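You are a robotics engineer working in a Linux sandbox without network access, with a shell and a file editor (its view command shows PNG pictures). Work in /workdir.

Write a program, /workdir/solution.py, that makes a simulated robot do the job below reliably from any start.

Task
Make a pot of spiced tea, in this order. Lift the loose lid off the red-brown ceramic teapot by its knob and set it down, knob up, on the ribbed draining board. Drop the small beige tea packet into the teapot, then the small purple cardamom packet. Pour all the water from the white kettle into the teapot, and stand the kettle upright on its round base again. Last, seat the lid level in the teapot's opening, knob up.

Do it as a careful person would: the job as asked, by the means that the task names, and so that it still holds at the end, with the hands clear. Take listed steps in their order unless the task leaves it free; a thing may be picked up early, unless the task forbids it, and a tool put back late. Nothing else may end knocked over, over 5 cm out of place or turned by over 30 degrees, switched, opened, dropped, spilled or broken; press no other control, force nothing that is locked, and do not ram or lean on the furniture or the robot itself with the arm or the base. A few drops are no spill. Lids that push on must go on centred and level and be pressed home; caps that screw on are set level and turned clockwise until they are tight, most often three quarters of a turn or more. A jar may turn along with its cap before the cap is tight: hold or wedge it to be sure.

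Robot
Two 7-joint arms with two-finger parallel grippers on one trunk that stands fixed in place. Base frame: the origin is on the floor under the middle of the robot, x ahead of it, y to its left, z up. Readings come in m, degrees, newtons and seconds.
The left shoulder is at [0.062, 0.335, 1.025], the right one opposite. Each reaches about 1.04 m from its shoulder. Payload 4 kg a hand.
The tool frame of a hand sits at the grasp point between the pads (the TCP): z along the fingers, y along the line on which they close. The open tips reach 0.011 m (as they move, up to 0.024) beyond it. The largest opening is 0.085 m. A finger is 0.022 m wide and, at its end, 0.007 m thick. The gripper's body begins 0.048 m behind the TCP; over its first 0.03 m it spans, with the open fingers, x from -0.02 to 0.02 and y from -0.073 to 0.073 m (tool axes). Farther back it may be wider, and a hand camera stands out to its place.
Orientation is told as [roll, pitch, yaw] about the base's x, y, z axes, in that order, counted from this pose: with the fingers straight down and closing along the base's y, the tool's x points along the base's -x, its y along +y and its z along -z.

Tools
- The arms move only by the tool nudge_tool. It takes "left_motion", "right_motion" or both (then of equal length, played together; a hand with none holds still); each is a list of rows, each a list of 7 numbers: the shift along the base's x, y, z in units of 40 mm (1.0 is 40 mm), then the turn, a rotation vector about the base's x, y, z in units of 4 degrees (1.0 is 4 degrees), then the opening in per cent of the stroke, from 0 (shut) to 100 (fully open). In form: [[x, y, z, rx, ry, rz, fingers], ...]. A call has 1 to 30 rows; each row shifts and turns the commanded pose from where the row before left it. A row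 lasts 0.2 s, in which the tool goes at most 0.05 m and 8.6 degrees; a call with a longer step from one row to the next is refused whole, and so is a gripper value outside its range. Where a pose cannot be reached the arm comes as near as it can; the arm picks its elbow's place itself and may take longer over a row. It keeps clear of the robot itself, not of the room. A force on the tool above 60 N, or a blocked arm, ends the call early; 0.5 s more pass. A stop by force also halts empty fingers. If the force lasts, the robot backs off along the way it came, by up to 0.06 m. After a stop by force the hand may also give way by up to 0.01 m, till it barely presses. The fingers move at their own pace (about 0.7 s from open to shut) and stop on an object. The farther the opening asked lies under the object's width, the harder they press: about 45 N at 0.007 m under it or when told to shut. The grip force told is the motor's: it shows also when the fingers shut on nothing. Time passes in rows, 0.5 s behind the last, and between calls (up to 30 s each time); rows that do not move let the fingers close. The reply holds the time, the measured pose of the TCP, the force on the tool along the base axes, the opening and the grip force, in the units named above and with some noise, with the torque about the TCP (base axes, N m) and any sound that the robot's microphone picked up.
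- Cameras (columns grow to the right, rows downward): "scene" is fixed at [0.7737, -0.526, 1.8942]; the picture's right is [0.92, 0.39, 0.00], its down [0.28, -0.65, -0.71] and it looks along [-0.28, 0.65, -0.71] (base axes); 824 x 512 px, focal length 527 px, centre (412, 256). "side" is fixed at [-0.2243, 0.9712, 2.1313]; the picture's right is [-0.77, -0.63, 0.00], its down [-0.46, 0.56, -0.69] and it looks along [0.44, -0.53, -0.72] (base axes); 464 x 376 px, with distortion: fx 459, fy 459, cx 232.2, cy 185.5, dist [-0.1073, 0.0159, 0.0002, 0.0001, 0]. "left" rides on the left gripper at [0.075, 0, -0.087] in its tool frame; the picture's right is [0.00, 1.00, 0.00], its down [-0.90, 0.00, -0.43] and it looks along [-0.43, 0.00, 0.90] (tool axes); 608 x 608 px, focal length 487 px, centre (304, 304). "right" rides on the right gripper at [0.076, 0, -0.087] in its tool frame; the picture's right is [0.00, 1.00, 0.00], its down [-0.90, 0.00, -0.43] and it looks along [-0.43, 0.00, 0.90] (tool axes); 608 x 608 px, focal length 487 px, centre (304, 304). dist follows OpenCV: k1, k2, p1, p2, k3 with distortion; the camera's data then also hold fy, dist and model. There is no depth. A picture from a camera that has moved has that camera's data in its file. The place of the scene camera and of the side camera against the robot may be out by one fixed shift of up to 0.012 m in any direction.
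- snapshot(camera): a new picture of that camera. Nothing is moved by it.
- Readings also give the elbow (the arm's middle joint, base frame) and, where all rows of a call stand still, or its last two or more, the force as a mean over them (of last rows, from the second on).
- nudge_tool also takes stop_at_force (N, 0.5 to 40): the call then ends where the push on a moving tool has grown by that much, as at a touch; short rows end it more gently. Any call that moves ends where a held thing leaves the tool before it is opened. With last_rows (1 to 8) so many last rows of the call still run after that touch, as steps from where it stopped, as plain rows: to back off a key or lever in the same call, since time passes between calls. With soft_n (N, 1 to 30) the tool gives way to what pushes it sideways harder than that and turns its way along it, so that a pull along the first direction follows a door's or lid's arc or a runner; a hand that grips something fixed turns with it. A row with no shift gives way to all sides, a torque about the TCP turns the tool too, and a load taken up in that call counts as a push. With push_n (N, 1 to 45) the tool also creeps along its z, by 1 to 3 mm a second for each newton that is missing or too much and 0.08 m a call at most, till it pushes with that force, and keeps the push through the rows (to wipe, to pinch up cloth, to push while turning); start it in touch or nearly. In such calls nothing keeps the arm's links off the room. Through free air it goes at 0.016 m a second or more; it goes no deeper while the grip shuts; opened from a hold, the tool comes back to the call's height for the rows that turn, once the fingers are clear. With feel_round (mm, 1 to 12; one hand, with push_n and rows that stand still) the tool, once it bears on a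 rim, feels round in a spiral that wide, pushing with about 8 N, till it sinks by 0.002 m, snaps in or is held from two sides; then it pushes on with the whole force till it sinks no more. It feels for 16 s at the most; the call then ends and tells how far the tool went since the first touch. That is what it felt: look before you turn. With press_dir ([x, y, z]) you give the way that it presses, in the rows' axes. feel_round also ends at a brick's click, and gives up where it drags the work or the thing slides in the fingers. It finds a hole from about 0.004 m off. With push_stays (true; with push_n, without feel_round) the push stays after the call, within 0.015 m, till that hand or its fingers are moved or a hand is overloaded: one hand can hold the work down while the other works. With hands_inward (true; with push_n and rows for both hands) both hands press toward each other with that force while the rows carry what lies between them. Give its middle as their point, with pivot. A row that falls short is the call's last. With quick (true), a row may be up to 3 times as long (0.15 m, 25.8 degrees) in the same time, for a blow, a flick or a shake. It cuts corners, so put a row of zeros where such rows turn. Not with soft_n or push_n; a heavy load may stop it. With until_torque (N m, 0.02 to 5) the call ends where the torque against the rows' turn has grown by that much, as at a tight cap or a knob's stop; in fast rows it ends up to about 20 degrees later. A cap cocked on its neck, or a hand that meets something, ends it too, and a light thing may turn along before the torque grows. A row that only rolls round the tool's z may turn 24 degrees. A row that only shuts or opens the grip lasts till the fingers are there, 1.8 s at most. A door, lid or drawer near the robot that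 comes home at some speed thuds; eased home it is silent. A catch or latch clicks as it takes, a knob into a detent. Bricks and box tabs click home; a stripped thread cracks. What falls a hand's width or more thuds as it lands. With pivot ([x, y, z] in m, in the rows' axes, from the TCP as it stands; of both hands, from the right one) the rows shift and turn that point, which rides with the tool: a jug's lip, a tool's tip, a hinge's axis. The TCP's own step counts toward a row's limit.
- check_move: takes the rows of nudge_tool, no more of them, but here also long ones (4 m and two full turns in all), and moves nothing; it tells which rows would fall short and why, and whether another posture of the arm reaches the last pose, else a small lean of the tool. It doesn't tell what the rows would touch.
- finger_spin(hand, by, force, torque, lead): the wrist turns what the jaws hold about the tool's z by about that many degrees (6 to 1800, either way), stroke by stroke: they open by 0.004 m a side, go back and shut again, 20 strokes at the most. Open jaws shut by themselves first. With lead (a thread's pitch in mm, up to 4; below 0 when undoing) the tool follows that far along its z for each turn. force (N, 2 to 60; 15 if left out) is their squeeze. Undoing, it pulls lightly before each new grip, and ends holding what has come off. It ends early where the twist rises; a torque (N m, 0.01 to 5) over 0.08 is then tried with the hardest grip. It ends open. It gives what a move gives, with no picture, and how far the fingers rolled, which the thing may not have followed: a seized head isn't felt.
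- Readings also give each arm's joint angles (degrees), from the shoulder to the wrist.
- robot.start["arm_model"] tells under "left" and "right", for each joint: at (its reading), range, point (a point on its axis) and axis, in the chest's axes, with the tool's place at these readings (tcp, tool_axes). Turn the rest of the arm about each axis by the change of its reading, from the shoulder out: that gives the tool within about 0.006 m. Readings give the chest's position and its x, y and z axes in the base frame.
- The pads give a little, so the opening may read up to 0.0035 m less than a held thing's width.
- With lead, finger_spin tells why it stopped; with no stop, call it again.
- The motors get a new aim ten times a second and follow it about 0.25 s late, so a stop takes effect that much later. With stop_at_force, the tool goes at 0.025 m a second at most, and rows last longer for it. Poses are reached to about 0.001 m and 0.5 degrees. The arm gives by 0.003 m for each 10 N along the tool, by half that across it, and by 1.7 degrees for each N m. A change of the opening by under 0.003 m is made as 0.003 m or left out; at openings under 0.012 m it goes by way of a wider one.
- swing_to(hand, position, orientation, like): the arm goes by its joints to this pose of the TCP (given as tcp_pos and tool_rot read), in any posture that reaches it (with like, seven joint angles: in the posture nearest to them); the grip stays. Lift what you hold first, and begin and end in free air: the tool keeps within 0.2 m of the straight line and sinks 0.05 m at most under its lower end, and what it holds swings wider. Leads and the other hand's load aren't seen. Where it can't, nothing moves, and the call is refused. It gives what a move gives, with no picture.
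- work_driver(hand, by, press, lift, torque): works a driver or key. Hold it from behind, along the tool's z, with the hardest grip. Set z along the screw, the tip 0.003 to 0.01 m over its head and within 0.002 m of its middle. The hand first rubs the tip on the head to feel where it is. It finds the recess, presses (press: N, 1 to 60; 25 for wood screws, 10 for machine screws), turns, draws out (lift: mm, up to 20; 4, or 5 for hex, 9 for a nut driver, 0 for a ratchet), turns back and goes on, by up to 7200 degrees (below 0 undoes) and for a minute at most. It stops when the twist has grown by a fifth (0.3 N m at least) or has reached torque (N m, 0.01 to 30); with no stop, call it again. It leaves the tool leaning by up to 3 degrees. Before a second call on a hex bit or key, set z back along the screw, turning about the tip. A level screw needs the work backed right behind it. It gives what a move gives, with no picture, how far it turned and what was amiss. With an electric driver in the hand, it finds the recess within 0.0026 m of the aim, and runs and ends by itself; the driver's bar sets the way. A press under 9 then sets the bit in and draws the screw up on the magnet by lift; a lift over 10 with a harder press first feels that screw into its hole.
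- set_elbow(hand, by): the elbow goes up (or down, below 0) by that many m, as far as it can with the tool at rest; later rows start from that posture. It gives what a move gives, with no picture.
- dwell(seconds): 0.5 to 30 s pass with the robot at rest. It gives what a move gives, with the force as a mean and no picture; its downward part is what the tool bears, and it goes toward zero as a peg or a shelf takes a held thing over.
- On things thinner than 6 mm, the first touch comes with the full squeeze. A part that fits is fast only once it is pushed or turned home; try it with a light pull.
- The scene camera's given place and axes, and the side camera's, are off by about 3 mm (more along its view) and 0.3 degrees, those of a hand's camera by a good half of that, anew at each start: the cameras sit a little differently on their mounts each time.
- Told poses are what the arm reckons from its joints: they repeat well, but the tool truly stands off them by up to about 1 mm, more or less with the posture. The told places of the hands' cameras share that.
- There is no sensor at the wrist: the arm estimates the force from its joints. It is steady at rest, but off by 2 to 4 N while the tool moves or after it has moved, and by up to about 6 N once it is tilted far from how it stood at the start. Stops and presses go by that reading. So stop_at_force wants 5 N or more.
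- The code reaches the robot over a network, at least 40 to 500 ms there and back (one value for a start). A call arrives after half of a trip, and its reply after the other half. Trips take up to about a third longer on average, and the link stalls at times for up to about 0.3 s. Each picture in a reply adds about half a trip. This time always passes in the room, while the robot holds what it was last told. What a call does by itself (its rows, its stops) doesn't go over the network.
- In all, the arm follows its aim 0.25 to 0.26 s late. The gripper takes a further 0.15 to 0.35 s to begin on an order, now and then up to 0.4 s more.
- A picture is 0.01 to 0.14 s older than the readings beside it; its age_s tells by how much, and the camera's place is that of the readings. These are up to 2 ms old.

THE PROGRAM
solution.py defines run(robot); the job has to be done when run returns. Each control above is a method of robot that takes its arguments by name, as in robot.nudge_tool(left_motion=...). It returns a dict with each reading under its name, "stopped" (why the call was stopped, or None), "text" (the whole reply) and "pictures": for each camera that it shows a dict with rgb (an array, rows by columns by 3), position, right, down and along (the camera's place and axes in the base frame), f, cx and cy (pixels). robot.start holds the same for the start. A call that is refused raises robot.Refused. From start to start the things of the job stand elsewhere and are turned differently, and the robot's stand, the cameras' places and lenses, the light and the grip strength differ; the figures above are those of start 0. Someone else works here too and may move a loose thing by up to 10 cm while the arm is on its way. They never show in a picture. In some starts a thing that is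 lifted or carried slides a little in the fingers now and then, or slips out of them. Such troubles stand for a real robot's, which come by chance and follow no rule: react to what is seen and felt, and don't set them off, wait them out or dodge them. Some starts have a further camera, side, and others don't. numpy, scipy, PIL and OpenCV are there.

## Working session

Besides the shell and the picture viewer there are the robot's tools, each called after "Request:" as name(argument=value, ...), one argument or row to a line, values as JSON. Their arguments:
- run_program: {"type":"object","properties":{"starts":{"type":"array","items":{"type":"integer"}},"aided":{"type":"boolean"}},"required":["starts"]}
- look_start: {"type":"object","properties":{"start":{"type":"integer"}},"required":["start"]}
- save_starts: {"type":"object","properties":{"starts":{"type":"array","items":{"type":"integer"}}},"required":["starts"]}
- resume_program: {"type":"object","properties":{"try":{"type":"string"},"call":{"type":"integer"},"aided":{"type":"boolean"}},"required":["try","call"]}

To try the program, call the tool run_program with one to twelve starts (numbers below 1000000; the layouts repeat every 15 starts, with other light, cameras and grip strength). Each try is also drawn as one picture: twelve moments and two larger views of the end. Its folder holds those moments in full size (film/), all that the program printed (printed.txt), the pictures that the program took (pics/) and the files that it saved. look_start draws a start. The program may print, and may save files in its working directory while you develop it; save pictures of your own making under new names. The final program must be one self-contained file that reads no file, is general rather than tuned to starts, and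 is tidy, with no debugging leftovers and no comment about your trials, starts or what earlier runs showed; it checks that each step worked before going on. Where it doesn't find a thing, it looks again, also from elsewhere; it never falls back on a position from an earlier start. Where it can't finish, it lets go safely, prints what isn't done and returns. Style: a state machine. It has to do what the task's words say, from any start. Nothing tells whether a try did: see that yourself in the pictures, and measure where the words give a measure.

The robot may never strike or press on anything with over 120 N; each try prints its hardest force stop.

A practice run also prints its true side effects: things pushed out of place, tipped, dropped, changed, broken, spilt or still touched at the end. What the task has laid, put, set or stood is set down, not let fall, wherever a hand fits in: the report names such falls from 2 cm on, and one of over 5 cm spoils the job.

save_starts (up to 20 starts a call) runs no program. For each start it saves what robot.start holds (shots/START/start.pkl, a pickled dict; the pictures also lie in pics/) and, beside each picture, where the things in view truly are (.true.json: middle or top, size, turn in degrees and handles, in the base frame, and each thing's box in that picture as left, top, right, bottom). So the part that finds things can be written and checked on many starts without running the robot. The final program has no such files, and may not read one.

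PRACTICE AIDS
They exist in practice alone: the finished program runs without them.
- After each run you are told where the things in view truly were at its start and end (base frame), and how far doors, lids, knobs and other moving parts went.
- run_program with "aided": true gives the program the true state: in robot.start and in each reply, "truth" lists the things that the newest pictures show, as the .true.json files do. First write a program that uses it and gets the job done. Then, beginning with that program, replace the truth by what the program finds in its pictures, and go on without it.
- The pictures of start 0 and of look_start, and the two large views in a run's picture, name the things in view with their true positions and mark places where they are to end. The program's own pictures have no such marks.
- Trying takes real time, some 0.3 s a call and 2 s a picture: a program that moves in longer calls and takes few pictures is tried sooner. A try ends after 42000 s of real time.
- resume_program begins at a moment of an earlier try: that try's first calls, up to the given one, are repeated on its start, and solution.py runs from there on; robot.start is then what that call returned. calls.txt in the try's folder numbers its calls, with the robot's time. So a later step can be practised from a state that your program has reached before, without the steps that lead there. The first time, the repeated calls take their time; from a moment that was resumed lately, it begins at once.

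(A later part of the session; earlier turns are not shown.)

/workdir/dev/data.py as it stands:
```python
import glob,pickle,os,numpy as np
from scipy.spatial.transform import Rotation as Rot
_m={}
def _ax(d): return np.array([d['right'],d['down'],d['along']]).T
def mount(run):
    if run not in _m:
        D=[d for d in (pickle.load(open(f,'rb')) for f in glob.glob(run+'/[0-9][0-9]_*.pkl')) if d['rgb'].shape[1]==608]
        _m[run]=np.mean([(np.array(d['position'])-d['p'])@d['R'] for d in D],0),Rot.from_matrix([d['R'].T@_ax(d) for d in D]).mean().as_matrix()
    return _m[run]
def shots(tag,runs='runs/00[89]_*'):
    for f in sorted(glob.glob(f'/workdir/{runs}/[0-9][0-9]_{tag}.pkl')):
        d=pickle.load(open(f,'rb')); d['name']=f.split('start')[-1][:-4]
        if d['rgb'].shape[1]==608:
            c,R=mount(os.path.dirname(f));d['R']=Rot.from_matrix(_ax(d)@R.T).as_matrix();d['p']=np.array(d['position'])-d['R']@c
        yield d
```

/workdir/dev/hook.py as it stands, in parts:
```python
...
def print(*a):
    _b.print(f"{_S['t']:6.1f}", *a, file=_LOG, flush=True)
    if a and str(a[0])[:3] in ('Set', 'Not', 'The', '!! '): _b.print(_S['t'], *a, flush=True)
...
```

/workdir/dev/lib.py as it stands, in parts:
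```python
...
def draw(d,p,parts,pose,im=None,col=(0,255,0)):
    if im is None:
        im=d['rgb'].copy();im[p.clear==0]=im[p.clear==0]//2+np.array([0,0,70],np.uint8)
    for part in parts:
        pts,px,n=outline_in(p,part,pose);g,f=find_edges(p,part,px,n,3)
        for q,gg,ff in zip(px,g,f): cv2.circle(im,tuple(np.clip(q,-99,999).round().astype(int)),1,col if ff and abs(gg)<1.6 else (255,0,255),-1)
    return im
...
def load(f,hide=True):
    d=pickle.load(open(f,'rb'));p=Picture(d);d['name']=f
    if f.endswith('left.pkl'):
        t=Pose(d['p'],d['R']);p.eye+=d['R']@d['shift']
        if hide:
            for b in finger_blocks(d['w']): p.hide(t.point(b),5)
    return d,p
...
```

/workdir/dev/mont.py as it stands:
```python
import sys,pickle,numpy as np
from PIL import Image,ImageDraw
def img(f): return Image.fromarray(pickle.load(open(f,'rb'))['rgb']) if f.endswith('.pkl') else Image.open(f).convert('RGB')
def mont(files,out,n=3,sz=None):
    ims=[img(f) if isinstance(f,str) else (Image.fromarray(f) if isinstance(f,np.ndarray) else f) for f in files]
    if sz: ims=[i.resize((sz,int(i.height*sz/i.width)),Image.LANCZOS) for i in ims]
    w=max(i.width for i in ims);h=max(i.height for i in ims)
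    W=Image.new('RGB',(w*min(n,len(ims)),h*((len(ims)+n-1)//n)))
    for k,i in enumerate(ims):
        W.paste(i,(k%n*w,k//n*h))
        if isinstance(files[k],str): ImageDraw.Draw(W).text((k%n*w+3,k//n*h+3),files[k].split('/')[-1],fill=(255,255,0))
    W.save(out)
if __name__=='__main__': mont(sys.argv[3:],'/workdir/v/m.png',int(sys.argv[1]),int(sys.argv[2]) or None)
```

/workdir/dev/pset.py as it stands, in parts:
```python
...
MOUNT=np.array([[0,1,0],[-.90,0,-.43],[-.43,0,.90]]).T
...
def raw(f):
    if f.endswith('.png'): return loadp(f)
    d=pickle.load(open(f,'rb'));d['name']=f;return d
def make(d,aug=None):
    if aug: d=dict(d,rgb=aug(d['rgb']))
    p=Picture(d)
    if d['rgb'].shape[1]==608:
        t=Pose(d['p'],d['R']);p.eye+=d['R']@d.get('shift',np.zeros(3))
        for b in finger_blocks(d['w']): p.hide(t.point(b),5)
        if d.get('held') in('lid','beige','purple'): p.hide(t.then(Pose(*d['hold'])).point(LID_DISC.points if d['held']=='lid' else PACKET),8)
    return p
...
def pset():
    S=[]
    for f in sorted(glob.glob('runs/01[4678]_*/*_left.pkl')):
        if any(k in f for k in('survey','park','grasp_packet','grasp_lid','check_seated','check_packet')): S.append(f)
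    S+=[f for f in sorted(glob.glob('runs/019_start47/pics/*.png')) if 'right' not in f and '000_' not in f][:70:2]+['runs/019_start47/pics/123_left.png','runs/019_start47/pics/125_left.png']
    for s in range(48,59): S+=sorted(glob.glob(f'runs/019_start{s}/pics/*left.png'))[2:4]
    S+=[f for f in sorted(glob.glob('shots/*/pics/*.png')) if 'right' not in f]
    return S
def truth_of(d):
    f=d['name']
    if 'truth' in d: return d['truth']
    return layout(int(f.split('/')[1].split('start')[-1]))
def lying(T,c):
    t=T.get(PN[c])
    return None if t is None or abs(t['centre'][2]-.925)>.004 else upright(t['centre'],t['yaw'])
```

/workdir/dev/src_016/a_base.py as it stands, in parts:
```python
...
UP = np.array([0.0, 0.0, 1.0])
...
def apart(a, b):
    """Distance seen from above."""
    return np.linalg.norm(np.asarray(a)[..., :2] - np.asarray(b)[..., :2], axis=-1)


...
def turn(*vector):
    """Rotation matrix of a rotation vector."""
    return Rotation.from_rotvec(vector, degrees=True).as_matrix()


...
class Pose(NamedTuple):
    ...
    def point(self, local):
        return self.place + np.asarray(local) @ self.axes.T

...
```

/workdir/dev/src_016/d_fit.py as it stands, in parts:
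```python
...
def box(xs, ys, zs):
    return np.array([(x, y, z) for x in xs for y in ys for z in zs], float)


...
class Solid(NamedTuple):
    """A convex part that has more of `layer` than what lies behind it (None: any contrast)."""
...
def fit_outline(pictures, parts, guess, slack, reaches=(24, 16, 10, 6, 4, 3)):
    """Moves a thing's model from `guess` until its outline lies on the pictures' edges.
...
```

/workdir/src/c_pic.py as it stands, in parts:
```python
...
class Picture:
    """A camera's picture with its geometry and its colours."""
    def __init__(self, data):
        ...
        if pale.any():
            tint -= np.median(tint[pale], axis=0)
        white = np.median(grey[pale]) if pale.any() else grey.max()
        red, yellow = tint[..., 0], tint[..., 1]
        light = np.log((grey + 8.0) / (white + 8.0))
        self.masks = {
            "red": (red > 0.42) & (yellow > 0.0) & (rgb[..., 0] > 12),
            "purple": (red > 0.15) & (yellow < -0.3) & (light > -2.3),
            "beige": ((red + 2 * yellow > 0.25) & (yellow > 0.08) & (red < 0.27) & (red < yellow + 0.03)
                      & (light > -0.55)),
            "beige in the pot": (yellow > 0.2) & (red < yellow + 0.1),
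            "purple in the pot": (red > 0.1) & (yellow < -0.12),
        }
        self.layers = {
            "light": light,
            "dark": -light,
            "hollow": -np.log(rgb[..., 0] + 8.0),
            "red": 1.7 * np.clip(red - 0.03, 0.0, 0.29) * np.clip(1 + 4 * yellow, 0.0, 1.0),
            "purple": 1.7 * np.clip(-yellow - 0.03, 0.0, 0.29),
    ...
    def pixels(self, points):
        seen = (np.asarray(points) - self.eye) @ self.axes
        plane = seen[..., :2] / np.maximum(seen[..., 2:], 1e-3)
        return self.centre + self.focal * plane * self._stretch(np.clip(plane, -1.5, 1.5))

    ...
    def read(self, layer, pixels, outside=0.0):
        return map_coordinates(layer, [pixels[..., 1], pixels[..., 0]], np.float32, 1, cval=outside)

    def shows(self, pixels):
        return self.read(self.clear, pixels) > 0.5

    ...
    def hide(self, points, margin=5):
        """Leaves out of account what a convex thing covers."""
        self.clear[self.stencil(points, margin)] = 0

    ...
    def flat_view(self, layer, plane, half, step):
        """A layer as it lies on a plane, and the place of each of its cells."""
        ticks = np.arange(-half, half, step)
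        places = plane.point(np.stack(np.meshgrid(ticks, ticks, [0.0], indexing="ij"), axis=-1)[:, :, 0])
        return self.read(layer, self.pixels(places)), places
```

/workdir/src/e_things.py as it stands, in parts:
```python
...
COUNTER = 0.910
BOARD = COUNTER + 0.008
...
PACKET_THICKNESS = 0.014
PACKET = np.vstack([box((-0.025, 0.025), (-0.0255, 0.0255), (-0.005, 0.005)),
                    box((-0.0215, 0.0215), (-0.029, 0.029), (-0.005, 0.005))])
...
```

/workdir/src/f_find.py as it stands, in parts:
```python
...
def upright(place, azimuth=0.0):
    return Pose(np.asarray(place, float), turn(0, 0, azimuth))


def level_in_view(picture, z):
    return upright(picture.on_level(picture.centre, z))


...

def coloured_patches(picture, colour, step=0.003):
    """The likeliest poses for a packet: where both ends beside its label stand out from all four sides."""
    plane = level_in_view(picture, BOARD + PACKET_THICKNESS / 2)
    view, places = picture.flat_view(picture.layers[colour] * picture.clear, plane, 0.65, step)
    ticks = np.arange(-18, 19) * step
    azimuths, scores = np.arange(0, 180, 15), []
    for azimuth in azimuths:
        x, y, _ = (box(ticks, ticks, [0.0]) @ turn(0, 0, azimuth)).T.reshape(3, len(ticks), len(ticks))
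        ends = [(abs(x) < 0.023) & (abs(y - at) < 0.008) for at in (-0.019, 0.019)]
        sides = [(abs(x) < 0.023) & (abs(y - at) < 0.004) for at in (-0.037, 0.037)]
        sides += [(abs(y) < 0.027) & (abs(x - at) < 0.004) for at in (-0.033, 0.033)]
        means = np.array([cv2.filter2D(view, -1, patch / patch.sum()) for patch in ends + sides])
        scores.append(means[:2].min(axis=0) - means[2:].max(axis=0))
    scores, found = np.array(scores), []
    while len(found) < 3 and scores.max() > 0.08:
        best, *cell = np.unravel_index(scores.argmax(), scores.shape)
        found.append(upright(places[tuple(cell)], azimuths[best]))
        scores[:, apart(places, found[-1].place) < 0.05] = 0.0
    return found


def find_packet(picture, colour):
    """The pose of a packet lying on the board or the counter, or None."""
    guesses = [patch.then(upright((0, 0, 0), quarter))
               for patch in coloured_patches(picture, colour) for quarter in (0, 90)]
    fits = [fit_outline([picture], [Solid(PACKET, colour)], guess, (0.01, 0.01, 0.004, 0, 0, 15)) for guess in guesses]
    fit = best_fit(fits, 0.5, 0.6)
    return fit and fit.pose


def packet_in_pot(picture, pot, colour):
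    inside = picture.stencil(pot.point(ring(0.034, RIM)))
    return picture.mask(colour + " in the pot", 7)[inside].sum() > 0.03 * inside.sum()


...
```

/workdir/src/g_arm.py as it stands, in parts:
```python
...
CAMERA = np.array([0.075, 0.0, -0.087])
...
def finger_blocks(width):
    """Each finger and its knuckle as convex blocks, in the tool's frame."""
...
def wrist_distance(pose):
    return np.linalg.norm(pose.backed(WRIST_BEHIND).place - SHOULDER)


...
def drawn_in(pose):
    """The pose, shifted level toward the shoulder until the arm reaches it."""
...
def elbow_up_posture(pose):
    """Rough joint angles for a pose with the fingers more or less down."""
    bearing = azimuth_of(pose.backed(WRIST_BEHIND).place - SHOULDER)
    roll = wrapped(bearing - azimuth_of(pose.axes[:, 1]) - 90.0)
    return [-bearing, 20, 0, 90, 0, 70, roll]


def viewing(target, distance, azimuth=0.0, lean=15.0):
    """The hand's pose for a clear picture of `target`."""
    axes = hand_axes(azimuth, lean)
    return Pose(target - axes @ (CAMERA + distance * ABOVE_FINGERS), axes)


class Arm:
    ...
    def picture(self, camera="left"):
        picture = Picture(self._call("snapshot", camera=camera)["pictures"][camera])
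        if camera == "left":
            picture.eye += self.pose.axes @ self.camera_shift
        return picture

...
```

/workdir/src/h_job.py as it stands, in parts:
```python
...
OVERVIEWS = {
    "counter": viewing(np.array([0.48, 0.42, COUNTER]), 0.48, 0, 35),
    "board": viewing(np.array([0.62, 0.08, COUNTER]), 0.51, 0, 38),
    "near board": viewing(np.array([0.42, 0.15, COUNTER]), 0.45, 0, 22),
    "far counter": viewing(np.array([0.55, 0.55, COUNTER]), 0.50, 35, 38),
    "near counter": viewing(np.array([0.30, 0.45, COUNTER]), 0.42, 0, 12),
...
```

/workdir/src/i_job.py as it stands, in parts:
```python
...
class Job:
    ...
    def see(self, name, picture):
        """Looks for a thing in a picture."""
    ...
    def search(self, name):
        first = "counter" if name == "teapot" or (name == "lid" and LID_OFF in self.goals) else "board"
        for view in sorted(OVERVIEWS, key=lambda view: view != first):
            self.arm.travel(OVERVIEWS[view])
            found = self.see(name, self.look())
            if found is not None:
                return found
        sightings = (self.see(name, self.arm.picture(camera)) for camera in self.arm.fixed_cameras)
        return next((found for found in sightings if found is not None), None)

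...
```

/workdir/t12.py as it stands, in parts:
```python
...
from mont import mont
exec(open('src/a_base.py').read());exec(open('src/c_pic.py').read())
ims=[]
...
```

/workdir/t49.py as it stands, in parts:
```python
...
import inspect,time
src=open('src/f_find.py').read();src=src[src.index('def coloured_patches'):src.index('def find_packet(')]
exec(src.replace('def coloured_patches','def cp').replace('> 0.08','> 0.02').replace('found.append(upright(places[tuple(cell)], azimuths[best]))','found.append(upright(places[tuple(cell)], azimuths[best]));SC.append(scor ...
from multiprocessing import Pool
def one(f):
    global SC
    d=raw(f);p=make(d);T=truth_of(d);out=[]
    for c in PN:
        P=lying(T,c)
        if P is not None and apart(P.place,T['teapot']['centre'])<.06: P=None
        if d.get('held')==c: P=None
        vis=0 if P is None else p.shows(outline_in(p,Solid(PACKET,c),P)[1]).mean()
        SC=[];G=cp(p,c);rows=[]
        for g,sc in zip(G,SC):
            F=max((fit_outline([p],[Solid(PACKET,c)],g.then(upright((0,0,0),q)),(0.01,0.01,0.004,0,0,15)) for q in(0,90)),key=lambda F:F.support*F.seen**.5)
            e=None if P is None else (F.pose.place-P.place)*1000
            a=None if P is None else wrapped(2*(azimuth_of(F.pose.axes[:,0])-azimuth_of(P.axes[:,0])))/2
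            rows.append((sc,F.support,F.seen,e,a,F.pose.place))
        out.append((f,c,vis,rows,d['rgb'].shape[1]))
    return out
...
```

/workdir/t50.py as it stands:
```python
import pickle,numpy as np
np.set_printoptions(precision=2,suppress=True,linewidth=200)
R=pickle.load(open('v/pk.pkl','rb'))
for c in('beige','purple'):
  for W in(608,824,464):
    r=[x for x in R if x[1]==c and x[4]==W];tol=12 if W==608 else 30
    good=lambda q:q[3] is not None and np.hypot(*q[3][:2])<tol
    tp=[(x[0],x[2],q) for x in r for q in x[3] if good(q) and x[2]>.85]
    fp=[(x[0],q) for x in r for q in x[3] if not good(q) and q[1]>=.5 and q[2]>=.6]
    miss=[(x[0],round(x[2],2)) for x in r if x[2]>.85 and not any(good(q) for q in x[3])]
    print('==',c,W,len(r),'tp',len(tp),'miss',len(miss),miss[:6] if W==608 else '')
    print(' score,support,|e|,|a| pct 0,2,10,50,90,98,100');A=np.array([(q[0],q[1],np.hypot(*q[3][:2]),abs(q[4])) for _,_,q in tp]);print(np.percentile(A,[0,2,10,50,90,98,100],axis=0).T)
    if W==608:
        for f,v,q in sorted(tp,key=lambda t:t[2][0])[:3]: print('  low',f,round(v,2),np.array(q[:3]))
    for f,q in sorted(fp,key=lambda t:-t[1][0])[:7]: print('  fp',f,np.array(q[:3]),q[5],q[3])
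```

```bash
cd /workdir; python3 - <<'E'
f='src/f_find.py';s=open(f).read()
s=s.replace('''    view, places = picture.flat_view(picture.layers[colour] * picture.clear, plane, 0.65, step)
''','''    tinted = picture.layers[colour] * picture.clear
    view, places = picture.flat_view(np.dstack([tinted * picture.masks[colour], tinted]), plane, 0.6, step)
''')
s=s.replace('''    view, places = picture.flat_view(np.dstack([tinted * picture.masks[colour], tinted]), plane, 0.6, step)
''','''    around, places = picture.flat_view(tinted, plane, 0.6, step)
    face = picture.flat_view(tinted * picture.masks[colour], plane, 0.6, step)[0]
''')
s=s.replace('''        means = np.array([cv2.filter2D(view, -1, patch / patch.sum()) for patch in ends + sides])
        scores.append(means[:2].min(axis=0) - means[2:].max(axis=0))
''','''        scores.append(np.min([cv2.filter2D(face, -1, end / end.sum()) for end in ends], axis=0)
                      - np.max([cv2.filter2D(around, -1, side / side.sum()) for side in sides], axis=0))
''')
open(f,'w').write(s)
f='src/c_pic.py';s=open(f).read()
old=s[s.index('            "beige": ((red'):s.index('            "beige in the pot"')]
s=s.replace(old,'            "beige": (yellow > 0.0) & (red < 0.27) & (red < yellow + 0.05) & (light > -0.5),\n')
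open(f,'w').write(s)
s=open('t49.py').read().replace("'> 0.02'","'> 0.04'");open('t49.py','w').write(s)
E
time OMP_NUM_THREADS=1 timeout 570 python3 t49.py; python3 t50.py
```

```text
== beige 608 721 tp 172 miss 15 [('runs/014_start29/003_survey_left.pkl', np.float64(0.91)), ('runs/014_start32/001_survey_left.pkl', np.float64(1.0)), ('runs/014_start32/002_survey_left.pkl', np.float64(1.0)), ('runs/014_start32/004_survey_left.pkl', np.float64(1.0)), ('runs/018_start2/001_survey_left.pkl', np.float64(1.0)), ('runs/018_start2/002_survey_left.pkl', np.float64(1.0))]
 score,support,|e|,|a| pct 0,2,10,50,90,98,100
[[0.05 0.11 0.22 0.34 0.41 0.46 0.47]
 [0.68 0.72 0.76 0.86 0.99 1.   1.  ]
 [0.03 0.19 0.53 1.92 3.77 6.61 7.54]
 [0.03 0.04 0.17 0.69 2.05 5.33 5.97]]
  low shots/0/pics/000_left.png 1.0 [0.05 0.82 1.  ]
  low shots/13/pics/000_left.png 0.88 [0.08 0.88 0.86]
  low shots/1000/pics/000_left.png 1.0 [0.11 1.   1.  ]
  fp runs/014_start32/004_survey_left.pkl [0.14 0.53 0.64] [ 0.68 -0.21  0.93] [ -44.99 -150.46    0.9 ]
  fp shots/1003/pics/000_left.png [0.11 0.53 1.  ] [0.39 0.12 0.92] [-15.92  30.09  -0.84]
  fp runs/018_start4/004_grasp_lid_left.pkl [0.05 0.52 0.79] [0.29 0.35 0.93] [-404.3   296.59    0.28]
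== beige 824 44 tp 38 miss 6 
 score,support,|e|,|a| pct 0,2,10,50,90,98,100
[[ 0.14  0.15  0.18  0.26  0.36  0.37  0.38]
 [ 0.74  0.77  0.86  0.97  1.    1.    1.  ]
 [ 2.96  3.    3.47  8.47 13.81 15.59 17.65]
 [ 0.03  0.09  0.2   1.1   5.73 31.11 89.32]]
  fp runs/019_start47/pics/051_scene.png [0.12 0.54 1.  ] [ 0.89 -0.39  0.93] [ 163.49 -322.81    1.92]
  fp runs/019_start47/pics/078_scene.png [0.12 0.56 1.  ] [ 0.89 -0.39  0.93] [ 164.45 -322.49    2.02]
  fp runs/019_start47/pics/023_scene.png [0.11 0.55 1.  ] [ 0.9  -0.39  0.93] [ 168.23 -323.88    2.92]
  fp runs/019_start47/pics/159_scene.png [0.11 0.55 1.  ] [ 0.89 -0.39  0.93] [ 164.17 -322.5     1.96]
  fp shots/7/pics/000_scene.png [0.1  0.82 1.  ] [ 0.61 -0.28  0.93] [  64.34 -387.6     0.02]
  fp shots/1011/pics/000_scene.png [0.09 0.78 1.  ] [ 0.56 -0.26  0.92] [-163.34 -474.58   -0.68]
  fp shots/1001/pics/000_scene.png [0.08 0.5  0.75] [ 0.73 -0.12  0.92] [  13.95 -351.89   -0.32]
== beige 464 42 tp 41 miss 1 
 score,support,|e|,|a| pct 0,2,10,50,90,98,100
[[ 0.04  0.06  0.08  0.12  0.19  0.24  0.24]
 [ 0.5   0.57  0.71  0.94  1.    1.    1.  ]
 [ 0.44  1.29  3.36  7.09 13.31 18.27 22.37]
 [ 0.11  0.17  0.54  3.46 79.62 85.76 87.72]]
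  fp shots/1019/pics/000_side.png [0.09 0.53 1.  ] [ 0.64 -0.17  0.93] [ -13.45 -337.39    0.27]
  fp shots/1012/pics/000_side.png [0.09 0.57 1.  ] [ 0.68 -0.22  0.92] [ 135.61 -327.35   -0.3 ]
  fp shots/15/pics/000_side.png [0.07 0.65 1.  ] [ 0.57 -0.16  0.93] [ 145.92 -165.54    0.11]
  fp shots/16/pics/000_side.png [0.07 0.79 1.  ] [ 1.2  -0.2   0.92] [ 489.91 -417.51   -0.32]
  fp shots/1005/pics/000_side.png [0.07 0.66 1.  ] [ 0.58 -0.18  0.92] [ 152.24 -180.27   -0.37]
  fp shots/3/pics/000_side.png [0.06 0.53 1.  ] [ 0.55 -0.16  0.92] [ -61.32 -159.83   -0.13]
  fp shots/0/pics/000_side.png [0.06 0.71 1.  ] [ 0.4  -0.2   0.93] [ -27.3  -202.6     0.21]
== purple 608 721 tp 177 miss 0 []
 score,support,|e|,|a| pct 0,2,10,50,90,98,100
[[0.33 0.38 0.43 0.47 0.49 0.49 0.49]
 [0.74 0.86 0.91 0.99 1.   1.   1.  ]
 [0.25 0.3  0.58 1.79 3.97 6.27 7.52]
 [0.   0.01 0.05 0.34 0.86 1.3  1.85]]
  low shots/1006/pics/000_left.png 1.0 [0.33 0.95 1.  ]
  low runs/014_start34/009_park_lid_left.pkl 1.0 [0.37 0.89 1.  ]
  low runs/016_start34/009_check_parked_lid_left.pkl 1.0 [0.37 0.88 1.  ]
  fp runs/016_start22/025_check_packet_left.pkl [0.49 0.91 1.  ] [0.42 0.38 0.92] None
  fp runs/016_start38/023_check_packet_left.pkl [0.49 0.84 1.  ] [0.48 0.43 0.93] None
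  fp runs/017_start22/025_check_packet_left.pkl [0.48 0.89 1.  ] [0.42 0.38 0.92] None
  fp runs/016_start43/023_check_packet_left.pkl [0.47 0.93 1.  ] [0.36 0.44 0.93] None
  fp runs/017_start46/026_check_packet_left.pkl [0.47 0.86 1.  ] [0.47 0.47 0.93] None
  fp runs/016_start39/033_check_packet_left.pkl [0.46 0.84 1.  ] [0.38 0.38 0.92] None
  fp runs/016_start35/023_check_packet_left.pkl [0.46 0.85 1.  ] [0.39 0.46 0.92] None
== purple 824 44 tp 40 miss 4 
 score,support,|e|,|a| pct 0,2,10,50,90,98,100
[[ 0.23  0.23  0.28  0.38  0.43  0.45  0.45]
 [ 0.9   0.92  0.94  0.95  0.96  1.    1.  ]
 [ 0.54  1.18  2.8   8.33 13.75 16.53 18.09]
 [ 0.08  0.1   0.38  1.29  2.47  3.04  3.61]]
== purple 464 42 tp 38 miss 4 
 score,support,|e|,|a| pct 0,2,10,50,90,98,100
[[ 0.05  0.06  0.08  0.23  0.35  0.39  0.4 ]
 [ 0.47  0.52  0.85  0.97  1.    1.    1.  ]
 [ 1.72  1.95  3.19  7.7  12.61 13.36 14.47]
 [ 0.    0.32  0.58  2.26  8.65 81.34 82.57]]
real	5m55.636s
user	11m32.077s
sys	0m7.877s
```

```bash
cd /workdir; cat > t51.py <<'E'
exec(open('dev/lib.py').read());exec(open('dev/pset.py').read())
R=pickle.load(open('v/pk.pkl','rb'))
good=lambda q:q[3] is not None and np.hypot(*q[3][:2])<12
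ims=[]
M=[x for x in R if x[1]=='beige' and x[4]==608 and x[2]>.85 and not any(good(q) and q[0]>.12 for q in x[3])]
for x in M:
    d=raw(x[0]);p=make(d);P=lying(truth_of(d),'beige');c=p.pixels(P.place).astype(int)
    print(x[0],round(x[2],2),c,P.place*1000,[(round(q[0],2),round(q[1],2),q[3]) for q in x[3]])
    cr=lambda im:cv2.getRectSubPix(im,(160,160),tuple(map(float,c)))
    L=cv2.cvtColor((p.layers['beige']*400).clip(0,255).astype(np.uint8),cv2.COLOR_GRAY2RGB);L[...,0]*=p.masks['beige']
    ims.append(np.vstack([cr(draw(d,p,[Solid(PACKET,'beige')],P)),cr(L)]))
mont(ims,'v/a.png',9)
E
python3 t51.py
```

```text
runs/014_start29/003_survey_left.pkl 0.91 [554  30] [653. 169. 925.] [(np.float32(0.12), np.float64(0.49), array([-31.3,  11.4,  -1.3]))]
runs/014_start32/001_survey_left.pkl 1.0 [441  97] [729. -63. 925.] [(np.float32(0.14), np.float64(0.31), array([ -40.4, -145.5,    0.5])), (np.float32(0.13), np.float64(0.41), array([-25.5,  18.9,  -1.1])), (np.float32(0.07), np.float64(0.45), array([-171.1, -141. ,    0.3]))]
runs/014_start32/002_survey_left.pkl 1.0 [439  94] [729. -63. 925.] [(np.float32(0.15), np.float64(0.41), array([-29. ,  17.7,  -1. ])), (np.float32(0.13), np.float64(0.25), array([ -46.5, -141.7,   -0.1])), (np.float32(0.06), np.float64(0.28), array([  73.6, -149.1,    0.1]))]
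runs/014_start32/004_survey_left.pkl 1.0 [440  92] [729. -63. 925.] [(np.float32(0.14), np.float64(0.53), array([ -45. , -150.5,    0.9])), (np.float32(0.14), np.float64(0.41), array([-28.8,  17.7,  -1.5])), (np.float32(0.07), np.float64(0.24), array([  72.8, -150.7,   -0.1]))]
runs/017_start44/003_survey_left.pkl 0.88 [554  28] [653. 169. 925.] [(np.float32(0.11), np.float64(0.75), array([-1.9,  0.9,  0.1]))]
runs/018_start2/001_survey_left.pkl 1.0 [437  98] [729. -63. 925.] [(np.float32(0.09), np.float64(0.45), array([-28.2,  18.1,  -0.9])), (np.float32(0.07), np.float64(0.34), array([ -49.6, -156. ,    0.4]))]
runs/018_start2/002_survey_left.pkl 1.0 [436  98] [729. -63. 925.] [(np.float32(0.11), np.float64(0.46), array([-27.7,  16.5,  -1.3])), (np.float32(0.07), np.float64(0.33), array([ -48.6, -154.4,    0. ]))]
runs/018_start2/004_survey_left.pkl 1.0 [439  96] [729. -63. 925.] [(np.float32(0.12), np.float64(0.41), array([-28.3,  16.4,  -1.1])), (np.float32(0.08), np.float64(0.32), array([ -50. , -148.5,   -0.4]))]
runs/019_start47/pics/004_left.png 1.0 [439  99] [729. -63. 925.] [(np.float32(0.12), np.float64(0.32), array([ -47. , -158. ,    0.5])), (np.float32(0.11), np.float64(0.44), array([-29.2,  18. ,  -1.1]))]
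runs/019_start47/pics/032_left.png 1.0 [441  95] [729. -63. 925.] [(np.float32(0.13), np.float64(0.44), array([-27.7,  18.7,  -1.2])), (np.float32(0.12), np.float64(0.47), array([ -48.7, -159.5,    0.7]))]
runs/019_start47/pics/060_left.png 1.0 [438  98] [729. -63. 925.] [(np.float32(0.13), np.float64(0.44), array([-27.6,  17. ,  -1.3])), (np.float32(0.12), np.float64(0.38), array([ -46.3, -159.4,    0.7]))]
runs/019_start47/pics/086_left.png 1.0 [440  96] [729. -63. 925.] [(np.float32(0.13), np.float64(0.45), array([-28.5,  18.2,  -1.3])), (np.float32(0.12), np.float64(0.32), array([ -45.6, -154.3,    0.6])), (np.float32(0.04), np.float64(0.0), array([ 63.3, 442.2,   0. ]))]
runs/019_start47/pics/132_left.png 1.0 [441  95] [729. -63. 925.] [(np.float32(0.12), np.float64(0.46), array([-28.4,  18.7,  -1.2])), (np.float32(0.11), np.float64(0.33), array([ -45.4, -153. ,    0.6])), (np.float32(0.05), np.float64(0.22), array([ 13.7, -45. ,  -0. ]))]
runs/019_start47/pics/165_left.png 1.0 [439  98] [729. -63. 925.] [(np.float32(0.13), np.float64(0.33), array([ -46.1, -153.9,    0.2])), (np.float32(0.12), np.float64(0.45), array([-29.1,  17.5,  -1.1])), (np.float32(0.04), np.float64(0.26), array([ 14.3, -46.1,   0. ]))]
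shots/0/pics/000_left.png 1.0 [ 44 329] [426.   3. 925.] [(np.float32(0.12), np.float64(0.41), array([ 42.7, -26.8,   1.4])), (np.float32(0.09), np.float64(0.67), array([124.1, 583.2,   1.5])), (np.float32(0.05), np.float64(0.82), array([ 0.4, -0.4,  3.3]))]
shots/1000/pics/000_left.png 1.0 [184 534] [744. 214. 925.] [(np.float32(0.11), np.float64(1.0), array([ 4.3,  0.7, -0.1])), (np.float32(0.05), np.float64(0.0), array([-224.7,  457.3,    0. ]))]
shots/1003/pics/000_left.png 1.0 [ 43 267] [410.  86. 925.] [(np.float32(0.11), np.float64(0.52), array([-15.9,  30.1,  -0.8])), (np.float32(0.06), np.float64(0.55), array([ 19.5, -42.3,   1.2])), (np.float32(0.04), np.float64(0.0), array([122.1, 545.7,   0. ]))]
shots/1011/pics/000_left.png 1.0 [262 530] [722. 219. 925.] [(np.float32(0.11), np.float64(0.99), array([ 3.1, -3.7, -0.2])), (np.float32(0.08), np.float64(0.4), array([-196.2,  382.6,   -1. ]))]
shots/13/pics/000_left.png 0.88 [ 33 285] [410.  86. 925.] [(np.float32(0.08), np.float64(0.88), array([0.2, 0.1, 2.9])), (np.float32(0.05), np.float64(0.3), array([-102.4,   23.2,    0.4])), (np.float32(0.05), np.float64(0.17), array([103. , -25.6,   0. ]))]
shots/14/pics/000_left.png 1.0 [219 491] [653. 169. 925.] [(np.float32(0.1), np.float64(0.49), array([-33.1,  10.7,  -1.8])), (np.float32(0.06), np.float64(0.31), array([-141.9,  420.6,    0.4]))]
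```

View /workdir/v/a.png

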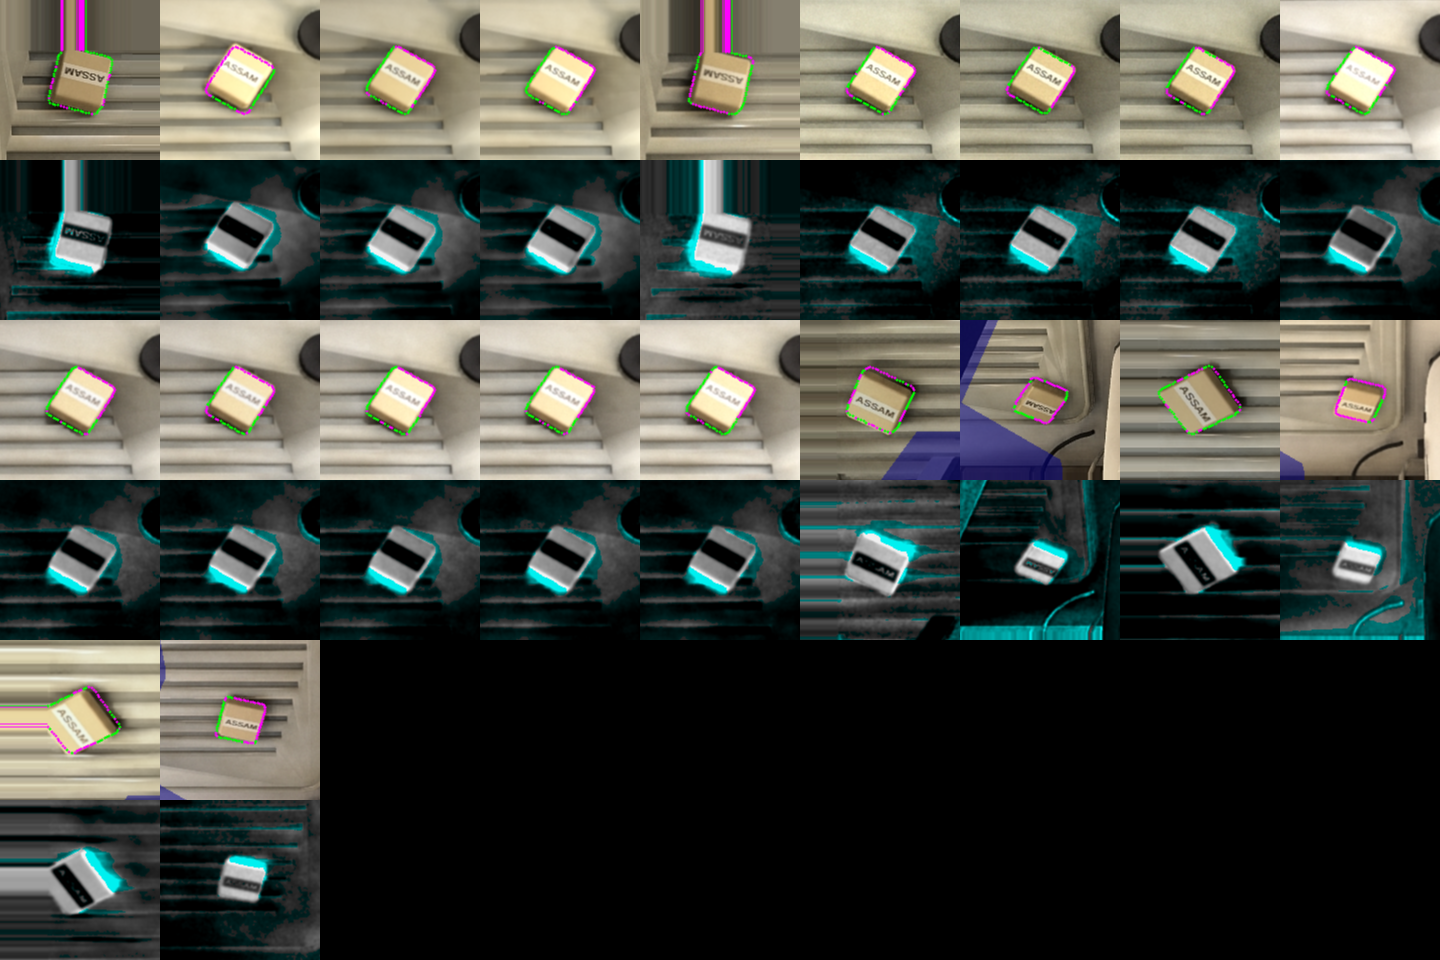

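```bash
cd /workdir; python3 - <<'E'
f='src/f_find.py';s=open(f).read()
old=s[s.index('def coloured_patches('):s.index('def packet_in_pot(')]
new='''def coloured_patches(picture, colour, step=0.003):
    """The likeliest poses for a packet: where both its ends stand out from its label and its surroundings."""
    top = level_in_view(picture, BOARD + PACKET_THICKNESS)
    tinted = picture.layers[colour] * picture.clear
    around, places = picture.flat_view(tinted, top, 0.6, step)
    face = picture.flat_view(tinted * picture.masks[colour], top, 0.6, step)[0]
    ticks = np.arange(-18, 19) * step
    azimuths, scores = np.arange(0, 180, 15), []
    for azimuth in azimuths:
        x, y, _ = (box(ticks, ticks, [0.0]) @ turn(0, 0, azimuth)).T.reshape(3, len(ticks), len(ticks))
        ends = [(abs(x) < 0.023) & (abs(y - middle) < 0.008) for middle in (-0.019, 0.019)]
        label = (abs(x) < 0.023) & (abs(y) < 0.006)
        rest = label | (abs(np.maximum(abs(x) + 0.004, abs(y)) - 0.036) < 0.004)
        scores.append(np.minimum(*(cv2.filter2D(face, -1, end / end.sum()) for end in ends))
                      - cv2.filter2D(around, -1, rest / rest.sum()))
    scores, found = np.array(scores), []
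    while len(found) < 3 and scores.max() > 0.08:
        best, *cell = np.unravel_index(scores.argmax(), scores.shape)
        found.append(upright(places[tuple(cell)] - PACKET_THICKNESS / 2 * UP, azimuths[best]))
        scores[:, apart(places, found[-1].place) < 0.05] = 0.0
    return found


def find_packet(picture, colour):
    """The pose of a packet lying on the board or the counter, or None."""
    for patch in coloured_patches(picture, colour):
        fit = fit_outline([picture], [Solid(PACKET, colour)], patch, (0.01, 0.01, 0.004, 0, 0, 15))
        if fit.support > 0.58 and fit.seen > 0.6:
            return fit.pose
    return None


'''
open(f,'w').write(s.replace(old,new))
s=open('t49.py').read()
s=s.replace("found.append(upright(places[tuple(cell)], azimuths[best]))","scores[:, apart(").replace("'scores[:, apart(;SC.append(scores.max())'","'SC.append(scores.max());scores[:, apart('").replace("for q in(0,90)","for q in(0,)").replace("'> 0.04'","'> 0.05'")
open('t49.py','w').write(s)
E
grep -n "exec(src" t49.py; time OMP_NUM_THREADS=1 timeout 570 python3 t49.py; python3 t50.py
```

```text
4:exec(src.replace('def coloured_patches','def cp').replace('> 0.08','> 0.05').replace('scores[:, apart(','SC.append(scores.max());scores[:, apart('))
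== beige 608 721 tp 186 miss 1 [('runs/019_start47/pics/004_left.png', np.float64(1.0))]
 score,support,|e|,|a| pct 0,2,10,50,90,98,100
[[0.14 0.17 0.28 0.36 0.42 0.44 0.45]
 [0.66 0.71 0.76 0.85 0.99 1.   1.  ]
 [0.1  0.27 0.57 2.09 3.78 5.89 7.09]
 [0.01 0.04 0.16 0.69 2.12 3.55 5.19]]
  low runs/019_start47/pics/165_left.png 1.0 [0.14 0.76 1.  ]
  low runs/014_start32/001_survey_left.pkl 1.0 [0.15 0.68 1.  ]
  low runs/019_start47/pics/086_left.png 1.0 [0.16 0.76 1.  ]
  fp runs/018_start7/001_survey_left.pkl [0.15 0.52 0.62] [ 0.68 -0.22  0.93] [ 141.17 -325.92    1.83]
  fp runs/018_start7/002_survey_left.pkl [0.15 0.52 0.62] [ 0.68 -0.22  0.93] [ 139.6  -325.95    1.41]
  fp runs/014_start32/001_survey_left.pkl [0.13 0.57 0.66] [ 0.69 -0.21  0.93] [ -42.24 -148.6     1.76]
  fp runs/014_start32/002_survey_left.pkl [0.13 0.53 0.66] [ 0.68 -0.21  0.93] [ -45.17 -149.03    1.2 ]
  fp runs/014_start32/004_survey_left.pkl [0.13 0.56 0.65] [ 0.68 -0.21  0.93] [ -45.88 -148.95    1.85]
  fp runs/019_start47/pics/032_left.png [0.11 0.53 0.64] [ 0.68 -0.21  0.93] [ -52.51 -149.77    0.45]
  fp runs/019_start47/pics/086_left.png [0.11 0.5  0.65] [ 0.68 -0.21  0.93] [ -52.17 -149.75    0.4 ]
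== beige 824 44 tp 40 miss 4 
 score,support,|e|,|a| pct 0,2,10,50,90,98,100
[[ 0.06  0.07  0.23  0.31  0.37  0.39  0.39]
 [ 0.65  0.66  0.78  0.97  1.    1.    1.  ]
 [ 1.12  2.58  3.34  8.35 13.69 15.32 17.34]
 [ 0.1   0.1   0.41  1.17  5.11 26.18 88.11]]
  fp runs/019_start47/pics/051_scene.png [0.14 0.61 1.  ] [ 0.89 -0.38  0.93] [ 157.3  -320.14    3.43]
  fp runs/019_start47/pics/023_scene.png [0.13 0.59 1.  ] [ 0.89 -0.38  0.93] [ 157.79 -319.98    3.5 ]
  fp runs/019_start47/pics/078_scene.png [0.13 0.56 1.  ] [ 0.89 -0.38  0.93] [ 161.67 -317.92    3.87]
  fp runs/019_start47/pics/159_scene.png [0.13 0.56 1.  ] [ 0.89 -0.38  0.93] [ 161.55 -317.65    3.76]
  fp shots/7/pics/000_scene.png [0.12 0.82 1.  ] [ 0.61 -0.28  0.93] [  64.27 -387.68    0.09]
  fp shots/7/pics/000_scene.png [0.11 0.51 1.  ] [ 0.83 -0.19  0.93] [ 289.32 -300.74    0.04]
  fp shots/1011/pics/000_scene.png [0.1  0.75 1.  ] [ 0.56 -0.26  0.92] [-163.03 -475.14   -0.02]
== beige 464 42 tp 37 miss 5 
 score,support,|e|,|a| pct 0,2,10,50,90,98,100
[[ 0.08  0.08  0.12  0.15  0.24  0.26  0.28]
 [ 0.51  0.58  0.68  0.94  1.    1.    1.  ]
 [ 1.59  1.71  2.8   7.76 11.72 14.98 18.62]
 [ 0.16  0.24  0.39  2.97 74.49 86.   89.53]]
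  fp shots/16/pics/000_side.png [0.11 0.6  1.  ] [ 1.21 -0.2   0.92] [ 499.76 -418.41   -0.9 ]
  fp shots/14/pics/000_side.png [0.11 0.66 1.  ] [ 0.64 -0.17  0.93] [ -13.42 -337.17    0.89]
  fp shots/10/pics/000_side.png [0.11 0.53 1.  ] [ 0.44 -0.21  0.93] [-302.39 -421.11    1.51]
  fp shots/7/pics/000_side.png [0.11 0.5  1.  ] [0.78 0.31 0.93] [238.38 195.12   0.52]
  fp shots/13/pics/000_side.png [0.1  0.54 1.  ] [ 0.14 -0.2   0.93] [-265.22 -290.98    0.63]
  fp shots/15/pics/000_side.png [0.1  0.62 1.  ] [ 0.58 -0.16  0.93] [ 150.49 -165.7     1.98]
  fp shots/4/pics/000_side.png [0.1  0.61 1.  ] [0.86 0.65 0.92] [165.28 595.84  -0.38]
== purple 608 721 tp 177 miss 0 []
 score,support,|e|,|a| pct 0,2,10,50,90,98,100
[[0.39 0.42 0.44 0.47 0.48 0.49 0.49]
 [0.74 0.84 0.91 0.99 1.   1.   1.  ]
 [0.07 0.3  0.58 1.73 3.73 5.95 6.9 ]
 [0.   0.   0.05 0.32 0.84 1.21 2.04]]
  low shots/1006/pics/000_left.png 1.0 [0.39 0.94 1.  ]
  low runs/014_start32/006_survey_left.pkl 1.0 [0.41 1.   1.  ]
  low runs/018_start4/009_check_parked_lid_left.pkl 1.0 [0.42 0.89 1.  ]
  fp runs/016_start22/025_check_packet_left.pkl [0.49 0.91 1.  ] [0.42 0.38 0.92] None
  fp runs/016_start38/023_check_packet_left.pkl [0.49 0.84 1.  ] [0.48 0.43 0.93] None
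  fp runs/016_start43/023_check_packet_left.pkl [0.49 0.93 1.  ] [0.36 0.44 0.93] None
  fp runs/017_start46/026_check_packet_left.pkl [0.49 0.86 1.  ] [0.47 0.47 0.93] None
  fp runs/018_start7/026_check_packet_left.pkl [0.47 0.88 1.  ] [0.42 0.38 0.92] None
  fp runs/017_start22/025_check_packet_left.pkl [0.47 0.89 1.  ] [0.42 0.38 0.92] None
  fp runs/016_start35/023_check_packet_left.pkl [0.47 0.85 1.  ] [0.39 0.46 0.92] None
== purple 824 44 tp 40 miss 4 
 score,support,|e|,|a| pct 0,2,10,50,90,98,100
[[ 0.29  0.29  0.33  0.4   0.44  0.45  0.45]
 [ 0.91  0.92  0.94  0.95  0.96  1.    1.  ]
 [ 0.9   1.14  3.13  8.23 13.3  16.6  17.66]
 [ 0.02  0.08  0.38  1.36  2.34  3.05  3.87]]
== purple 464 42 tp 38 miss 5 
 score,support,|e|,|a| pct 0,2,10,50,90,98,100
[[ 0.06  0.06  0.08  0.26  0.38  0.4   0.4 ]
 [ 0.6   0.66  0.85  0.97  1.    1.    1.  ]
 [ 1.68  2.15  2.9   7.67 12.33 14.44 15.19]
 [ 0.02  0.05  0.49  2.91 11.02 80.76 86.09]]
real	3m34.225s
user	6m41.431s
sys	0m7.752s
```

```bash
cd /workdir; cat > t52.py <<'E'
exec(open('dev/lib.py').read());exec(open('dev/pset.py').read())
R=pickle.load(open('v/pk.pkl','rb'));np.set_printoptions(precision=3)
for W in(608,824,464):
    tol=12 if W==608 else 30;good=lambda q:q[3] is not None and np.hypot(*q[3][:2])<tol
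    r=[x for x in R if x[1]=='beige' and x[4]==W]
    print(W,'true',np.sort([q[0]*q[1]*q[2] for x in r for q in x[3] if good(q) and q[2]>.6])[:12],'\n  false',np.sort([q[0]*q[1]*q[2] for x in r for q in x[3] if not good(q) and q[2]>.6 and q[1]>.55])[::-1][:12])
def view(t):
    A=t.axes@Rotation.from_matrix(MOUNT).as_matrix();p=Picture(dict(position=t.point(CAMERA),right=A[:,0],down=A[:,1],along=A[:,2],f=487,cx=304,cy=304,rgb=np.full((608,608,3),128,np.uint8)))
    for b in finger_blocks(.085): p.hide(t.point(b),5)
    return p
def cover(V):
    P=[view(drawn_in(t)) for t in V]
    for x in np.arange(.84,.15,-.04):
        print(f'{x:.2f}',''.join(str(sum(p.shows(p.pixels(PACKET*1.15+[x,y,.925])).all() for p in P)) for y in np.arange(.72,-.2,-.02)))
print('y from .72 to -.18');cover(OVERVIEWS.values())
t=viewing(np.array([0.55,-0.02,COUNTER]),0.42,-25,30);print(t.place,wrist_distance(t),[v.place for v in OVERVIEWS.values()]);cover([*OVERVIEWS.values(),t])
E
python3 t52.py
```

```text
608 true [0.02  0.029 0.032 0.039 0.073 0.073 0.104 0.11  0.117 0.117 0.12  0.121] 
  false [0.049 0.046 0.042]
824 true [0.041 0.05  0.17  0.17  0.185 0.194 0.222 0.228 0.229 0.233 0.234 0.244] 
  false [0.096 0.085 0.078 0.075 0.073 0.072 0.04  0.022]
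464 true [0.051 0.054 0.06  0.061 0.094 0.101 0.107 0.109 0.109 0.111 0.113 0.118] 
  false [0.072 0.067 0.065 0.064 0.064 0.062 0.061 0.059 0.058 0.058 0.058 0.057]
y from .72 to -.18
0.84 0000000000000010000000000000000000000000000000
0.80 0000000000011111101111111111111111111111111111
0.76 0000000011111111111111111111111111111111111111
0.72 0000001111111111111111111111111111111111111111
0.68 0001111111111111111211111111111111111111111111
0.64 1122222222222222222332222222211111111111111111
0.60 1112222222222222222233222222111111111111111110
0.56 1112222222222222222223322222111111111111111110
0.52 1112222222222222223233333333222222222222111110
0.48 1112222222222222222222222233222222222221000000
0.44 1111222222222222223222222222222222222211000000
0.40 1111333333333333334433332222222222222211000000
0.36 0111333333333333334443332222222222222211000000
0.32 0001111111233333344432221112222222222211100000
0.28 0000111111223333332221121111111111100000000000
0.24 0001111111222222222221112111111111000000000000
0.20 0001111111222222222221122111111111100000000000
0.16 0000000011111222221100011111111111100000000000
[0.423 0.039 1.2  ] 0.5458166026937092 [array([0.293, 0.42 , 1.243]), array([0.404, 0.08 , 1.26 ]), array([0.317, 0.15 , 1.246]), array([0.376, 0.428, 1.251]), array([0.256, 0.45 , 1.229])]
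0.84 0000000000000010000000000000000000000000000000
0.80 0000000000011111101111111111111111111111111111
0.76 0000000011111111111111111111111111111111111111
0.72 0000001111111111111111111111112222111111111111
0.68 0001111111111111111211111111122222222211111111
0.64 1122222222222222222332222222322222222222222111
0.60 1112222222222222222233222222222222222222222221
0.56 1112222222222222222223322223222222222222222221
0.52 1112222222222222223233333333233333333333222221
0.48 1112222222222222222222222233223333333332111111
0.44 1111222222222222223222222222223333333322111111
0.40 1111333333333333334433332222233333333322111110
0.36 0111333333333333334443332222333333333311000000
0.32 0001111111233333344432221112233333333211100000
0.28 0000111111223333332221121111111112211000000000
0.24 0001111111222222222221112111111111000000000000
0.20 0001111111222222222221122111111111100000000000
0.16 0000000011111222221100011111111111100000000000
```

```bash
cd /workdir; python3 - <<'E'
f='src/f_find.py';s=open(f).read()
s=s.replace('top, 0.6, step','top, 0.45, step')
s=s.replace('''    """The likeliest poses for a packet: where both its ends stand out from its label and its surroundings."""''','''    """The likeliest poses for a packet, each with how much both its ends stand out from label and surroundings."""''')
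s=s.replace('''        found.append(upright(places[tuple(cell)] - PACKET_THICKNESS / 2 * UP, azimuths[best]))
        scores[:, apart(places, found[-1].place) < 0.05] = 0.0
''','''        place = places[tuple(cell)] - PACKET_THICKNESS / 2 * UP
        found.append((upright(place, azimuths[best]), scores.max()))
        scores[:, apart(places, place) < 0.05] = 0.0
''')
old=s[s.index('    for patch in coloured_patches'):s.index('def packet_in_pot(')]
s=s.replace(old,'''    packet, best = None, 0.06
    for guess, contrast in coloured_patches(picture, colour):
        fit = fit_outline([picture], [Solid(PACKET, colour)], guess, (0.01, 0.01, 0.004, 0, 0, 15))
        merit = contrast * fit.support * fit.seen
        if fit.support > 0.58 and fit.seen > 0.6 and merit > best:
            packet, best = fit.pose, merit
    return packet


''')
open(f,'w').write(s)
f='src/h_job.py';s=open(f).read()
s=s.replace('''    "far counter":''','''    "board by the sink": viewing(np.array([0.46, -0.03, COUNTER]), 0.43, -15, 24),
    "far board": viewing(np.array([0.66, 0.11, COUNTER]), 0.43, 0, 30),
    "far counter":''')
open(f,'w').write(s)
f='src/i_job.py';s=open(f).read()
s=s.replace('''        sightings = (self.see(name, self.arm.picture(camera)) for camera in self.arm.fixed_cameras)
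''','''        cameras = self.arm.fixed_cameras if name in ("teapot", "lid") else []  # too coarse for the rest
        sightings = (self.see(name, self.arm.picture(camera)) for camera in cameras)
''')
open(f,'w').write(s)
s=open('t52.py').read();s=s[:s.index('R=pickle')]+s[s.index('def view'):s.index('t=viewing')]+"print({k:(v.place*1000,round(wrist_distance(v),2),np.round(elbow_up_posture(v))) for k,v in OVERVIEWS.items()})"
open('t53.py','w').write(s)
E
python3 t53.py
```

```text
y from .72 to -.18
0.84 0000000000000010000000000000000000000000000000
0.80 0000000000011111101111111111111111111111111111
0.76 0000000011111111111122222222222222222222221111
0.72 0000001111111111111122222222222222222222221111
0.68 0001111111111111111222222222222222222222221111
0.64 1122222222222222222343333333322222222222221111
0.60 1112222222222222222244333333233333332222221110
0.56 1112222222222222222224433333333333333333322110
0.52 1112222222222222223233333344444444443333222221
0.48 1112222222222222222222222245444444443332111111
0.44 1111222222222222223222222234444444443322111111
0.40 1111333333333333334433332234334444443322111111
0.36 0111333333333333334443332222222333333322111111
0.32 0001111111233333344432221112222333333322211111
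0.28 0000111111223333332221121111111222211111100000
0.24 0001111111222222222221112111122222111111000000
0.20 0001111111222222222221122111111222211111000000
0.16 0000000011111222221100011111111111211110000000
{'counter': (array([ 293.3,  420. , 1242.6]), np.float64(0.48), array([-58.,  20.,   0.,  90.,   0.,  70.,  58.])), 'board': (array([ 403.7,   80. , 1259.7]), np.float64(0.56), array([ 59.,  20.,   0.,  90.,   0.,  70., -59.])), 'near board': (array([ 317.2,  150. , 1246.4]), np.float64(0.56), array([ 53.,  20.,   0.,  90.,   0.,  70., -53.])), 'board by the sink': (array([ 353. ,   -1.3, 1222.9]), np.float64(0.59), array([ 61.,  20.,   0.,  90.,   0.,  70., -46.])), 'far board': (array([ 517.1,  110. , 1209.6]), np.float64(0.59), array([ 37.,  20.,   0.,  90.,   0.,  70., -37.])), 'far counter': (array([ 376.2,  428.3, 1250.6]), np.float64(0.5), array([  6.,  20.,   0.,  90.,   0.,  70., -41.])), 'near counter': (array([ 256.4,  450. , 1229.1]), np.float64(0.54), array([-41.,  20.,   0.,  90.,   0.,  70.,  41.]))}
```

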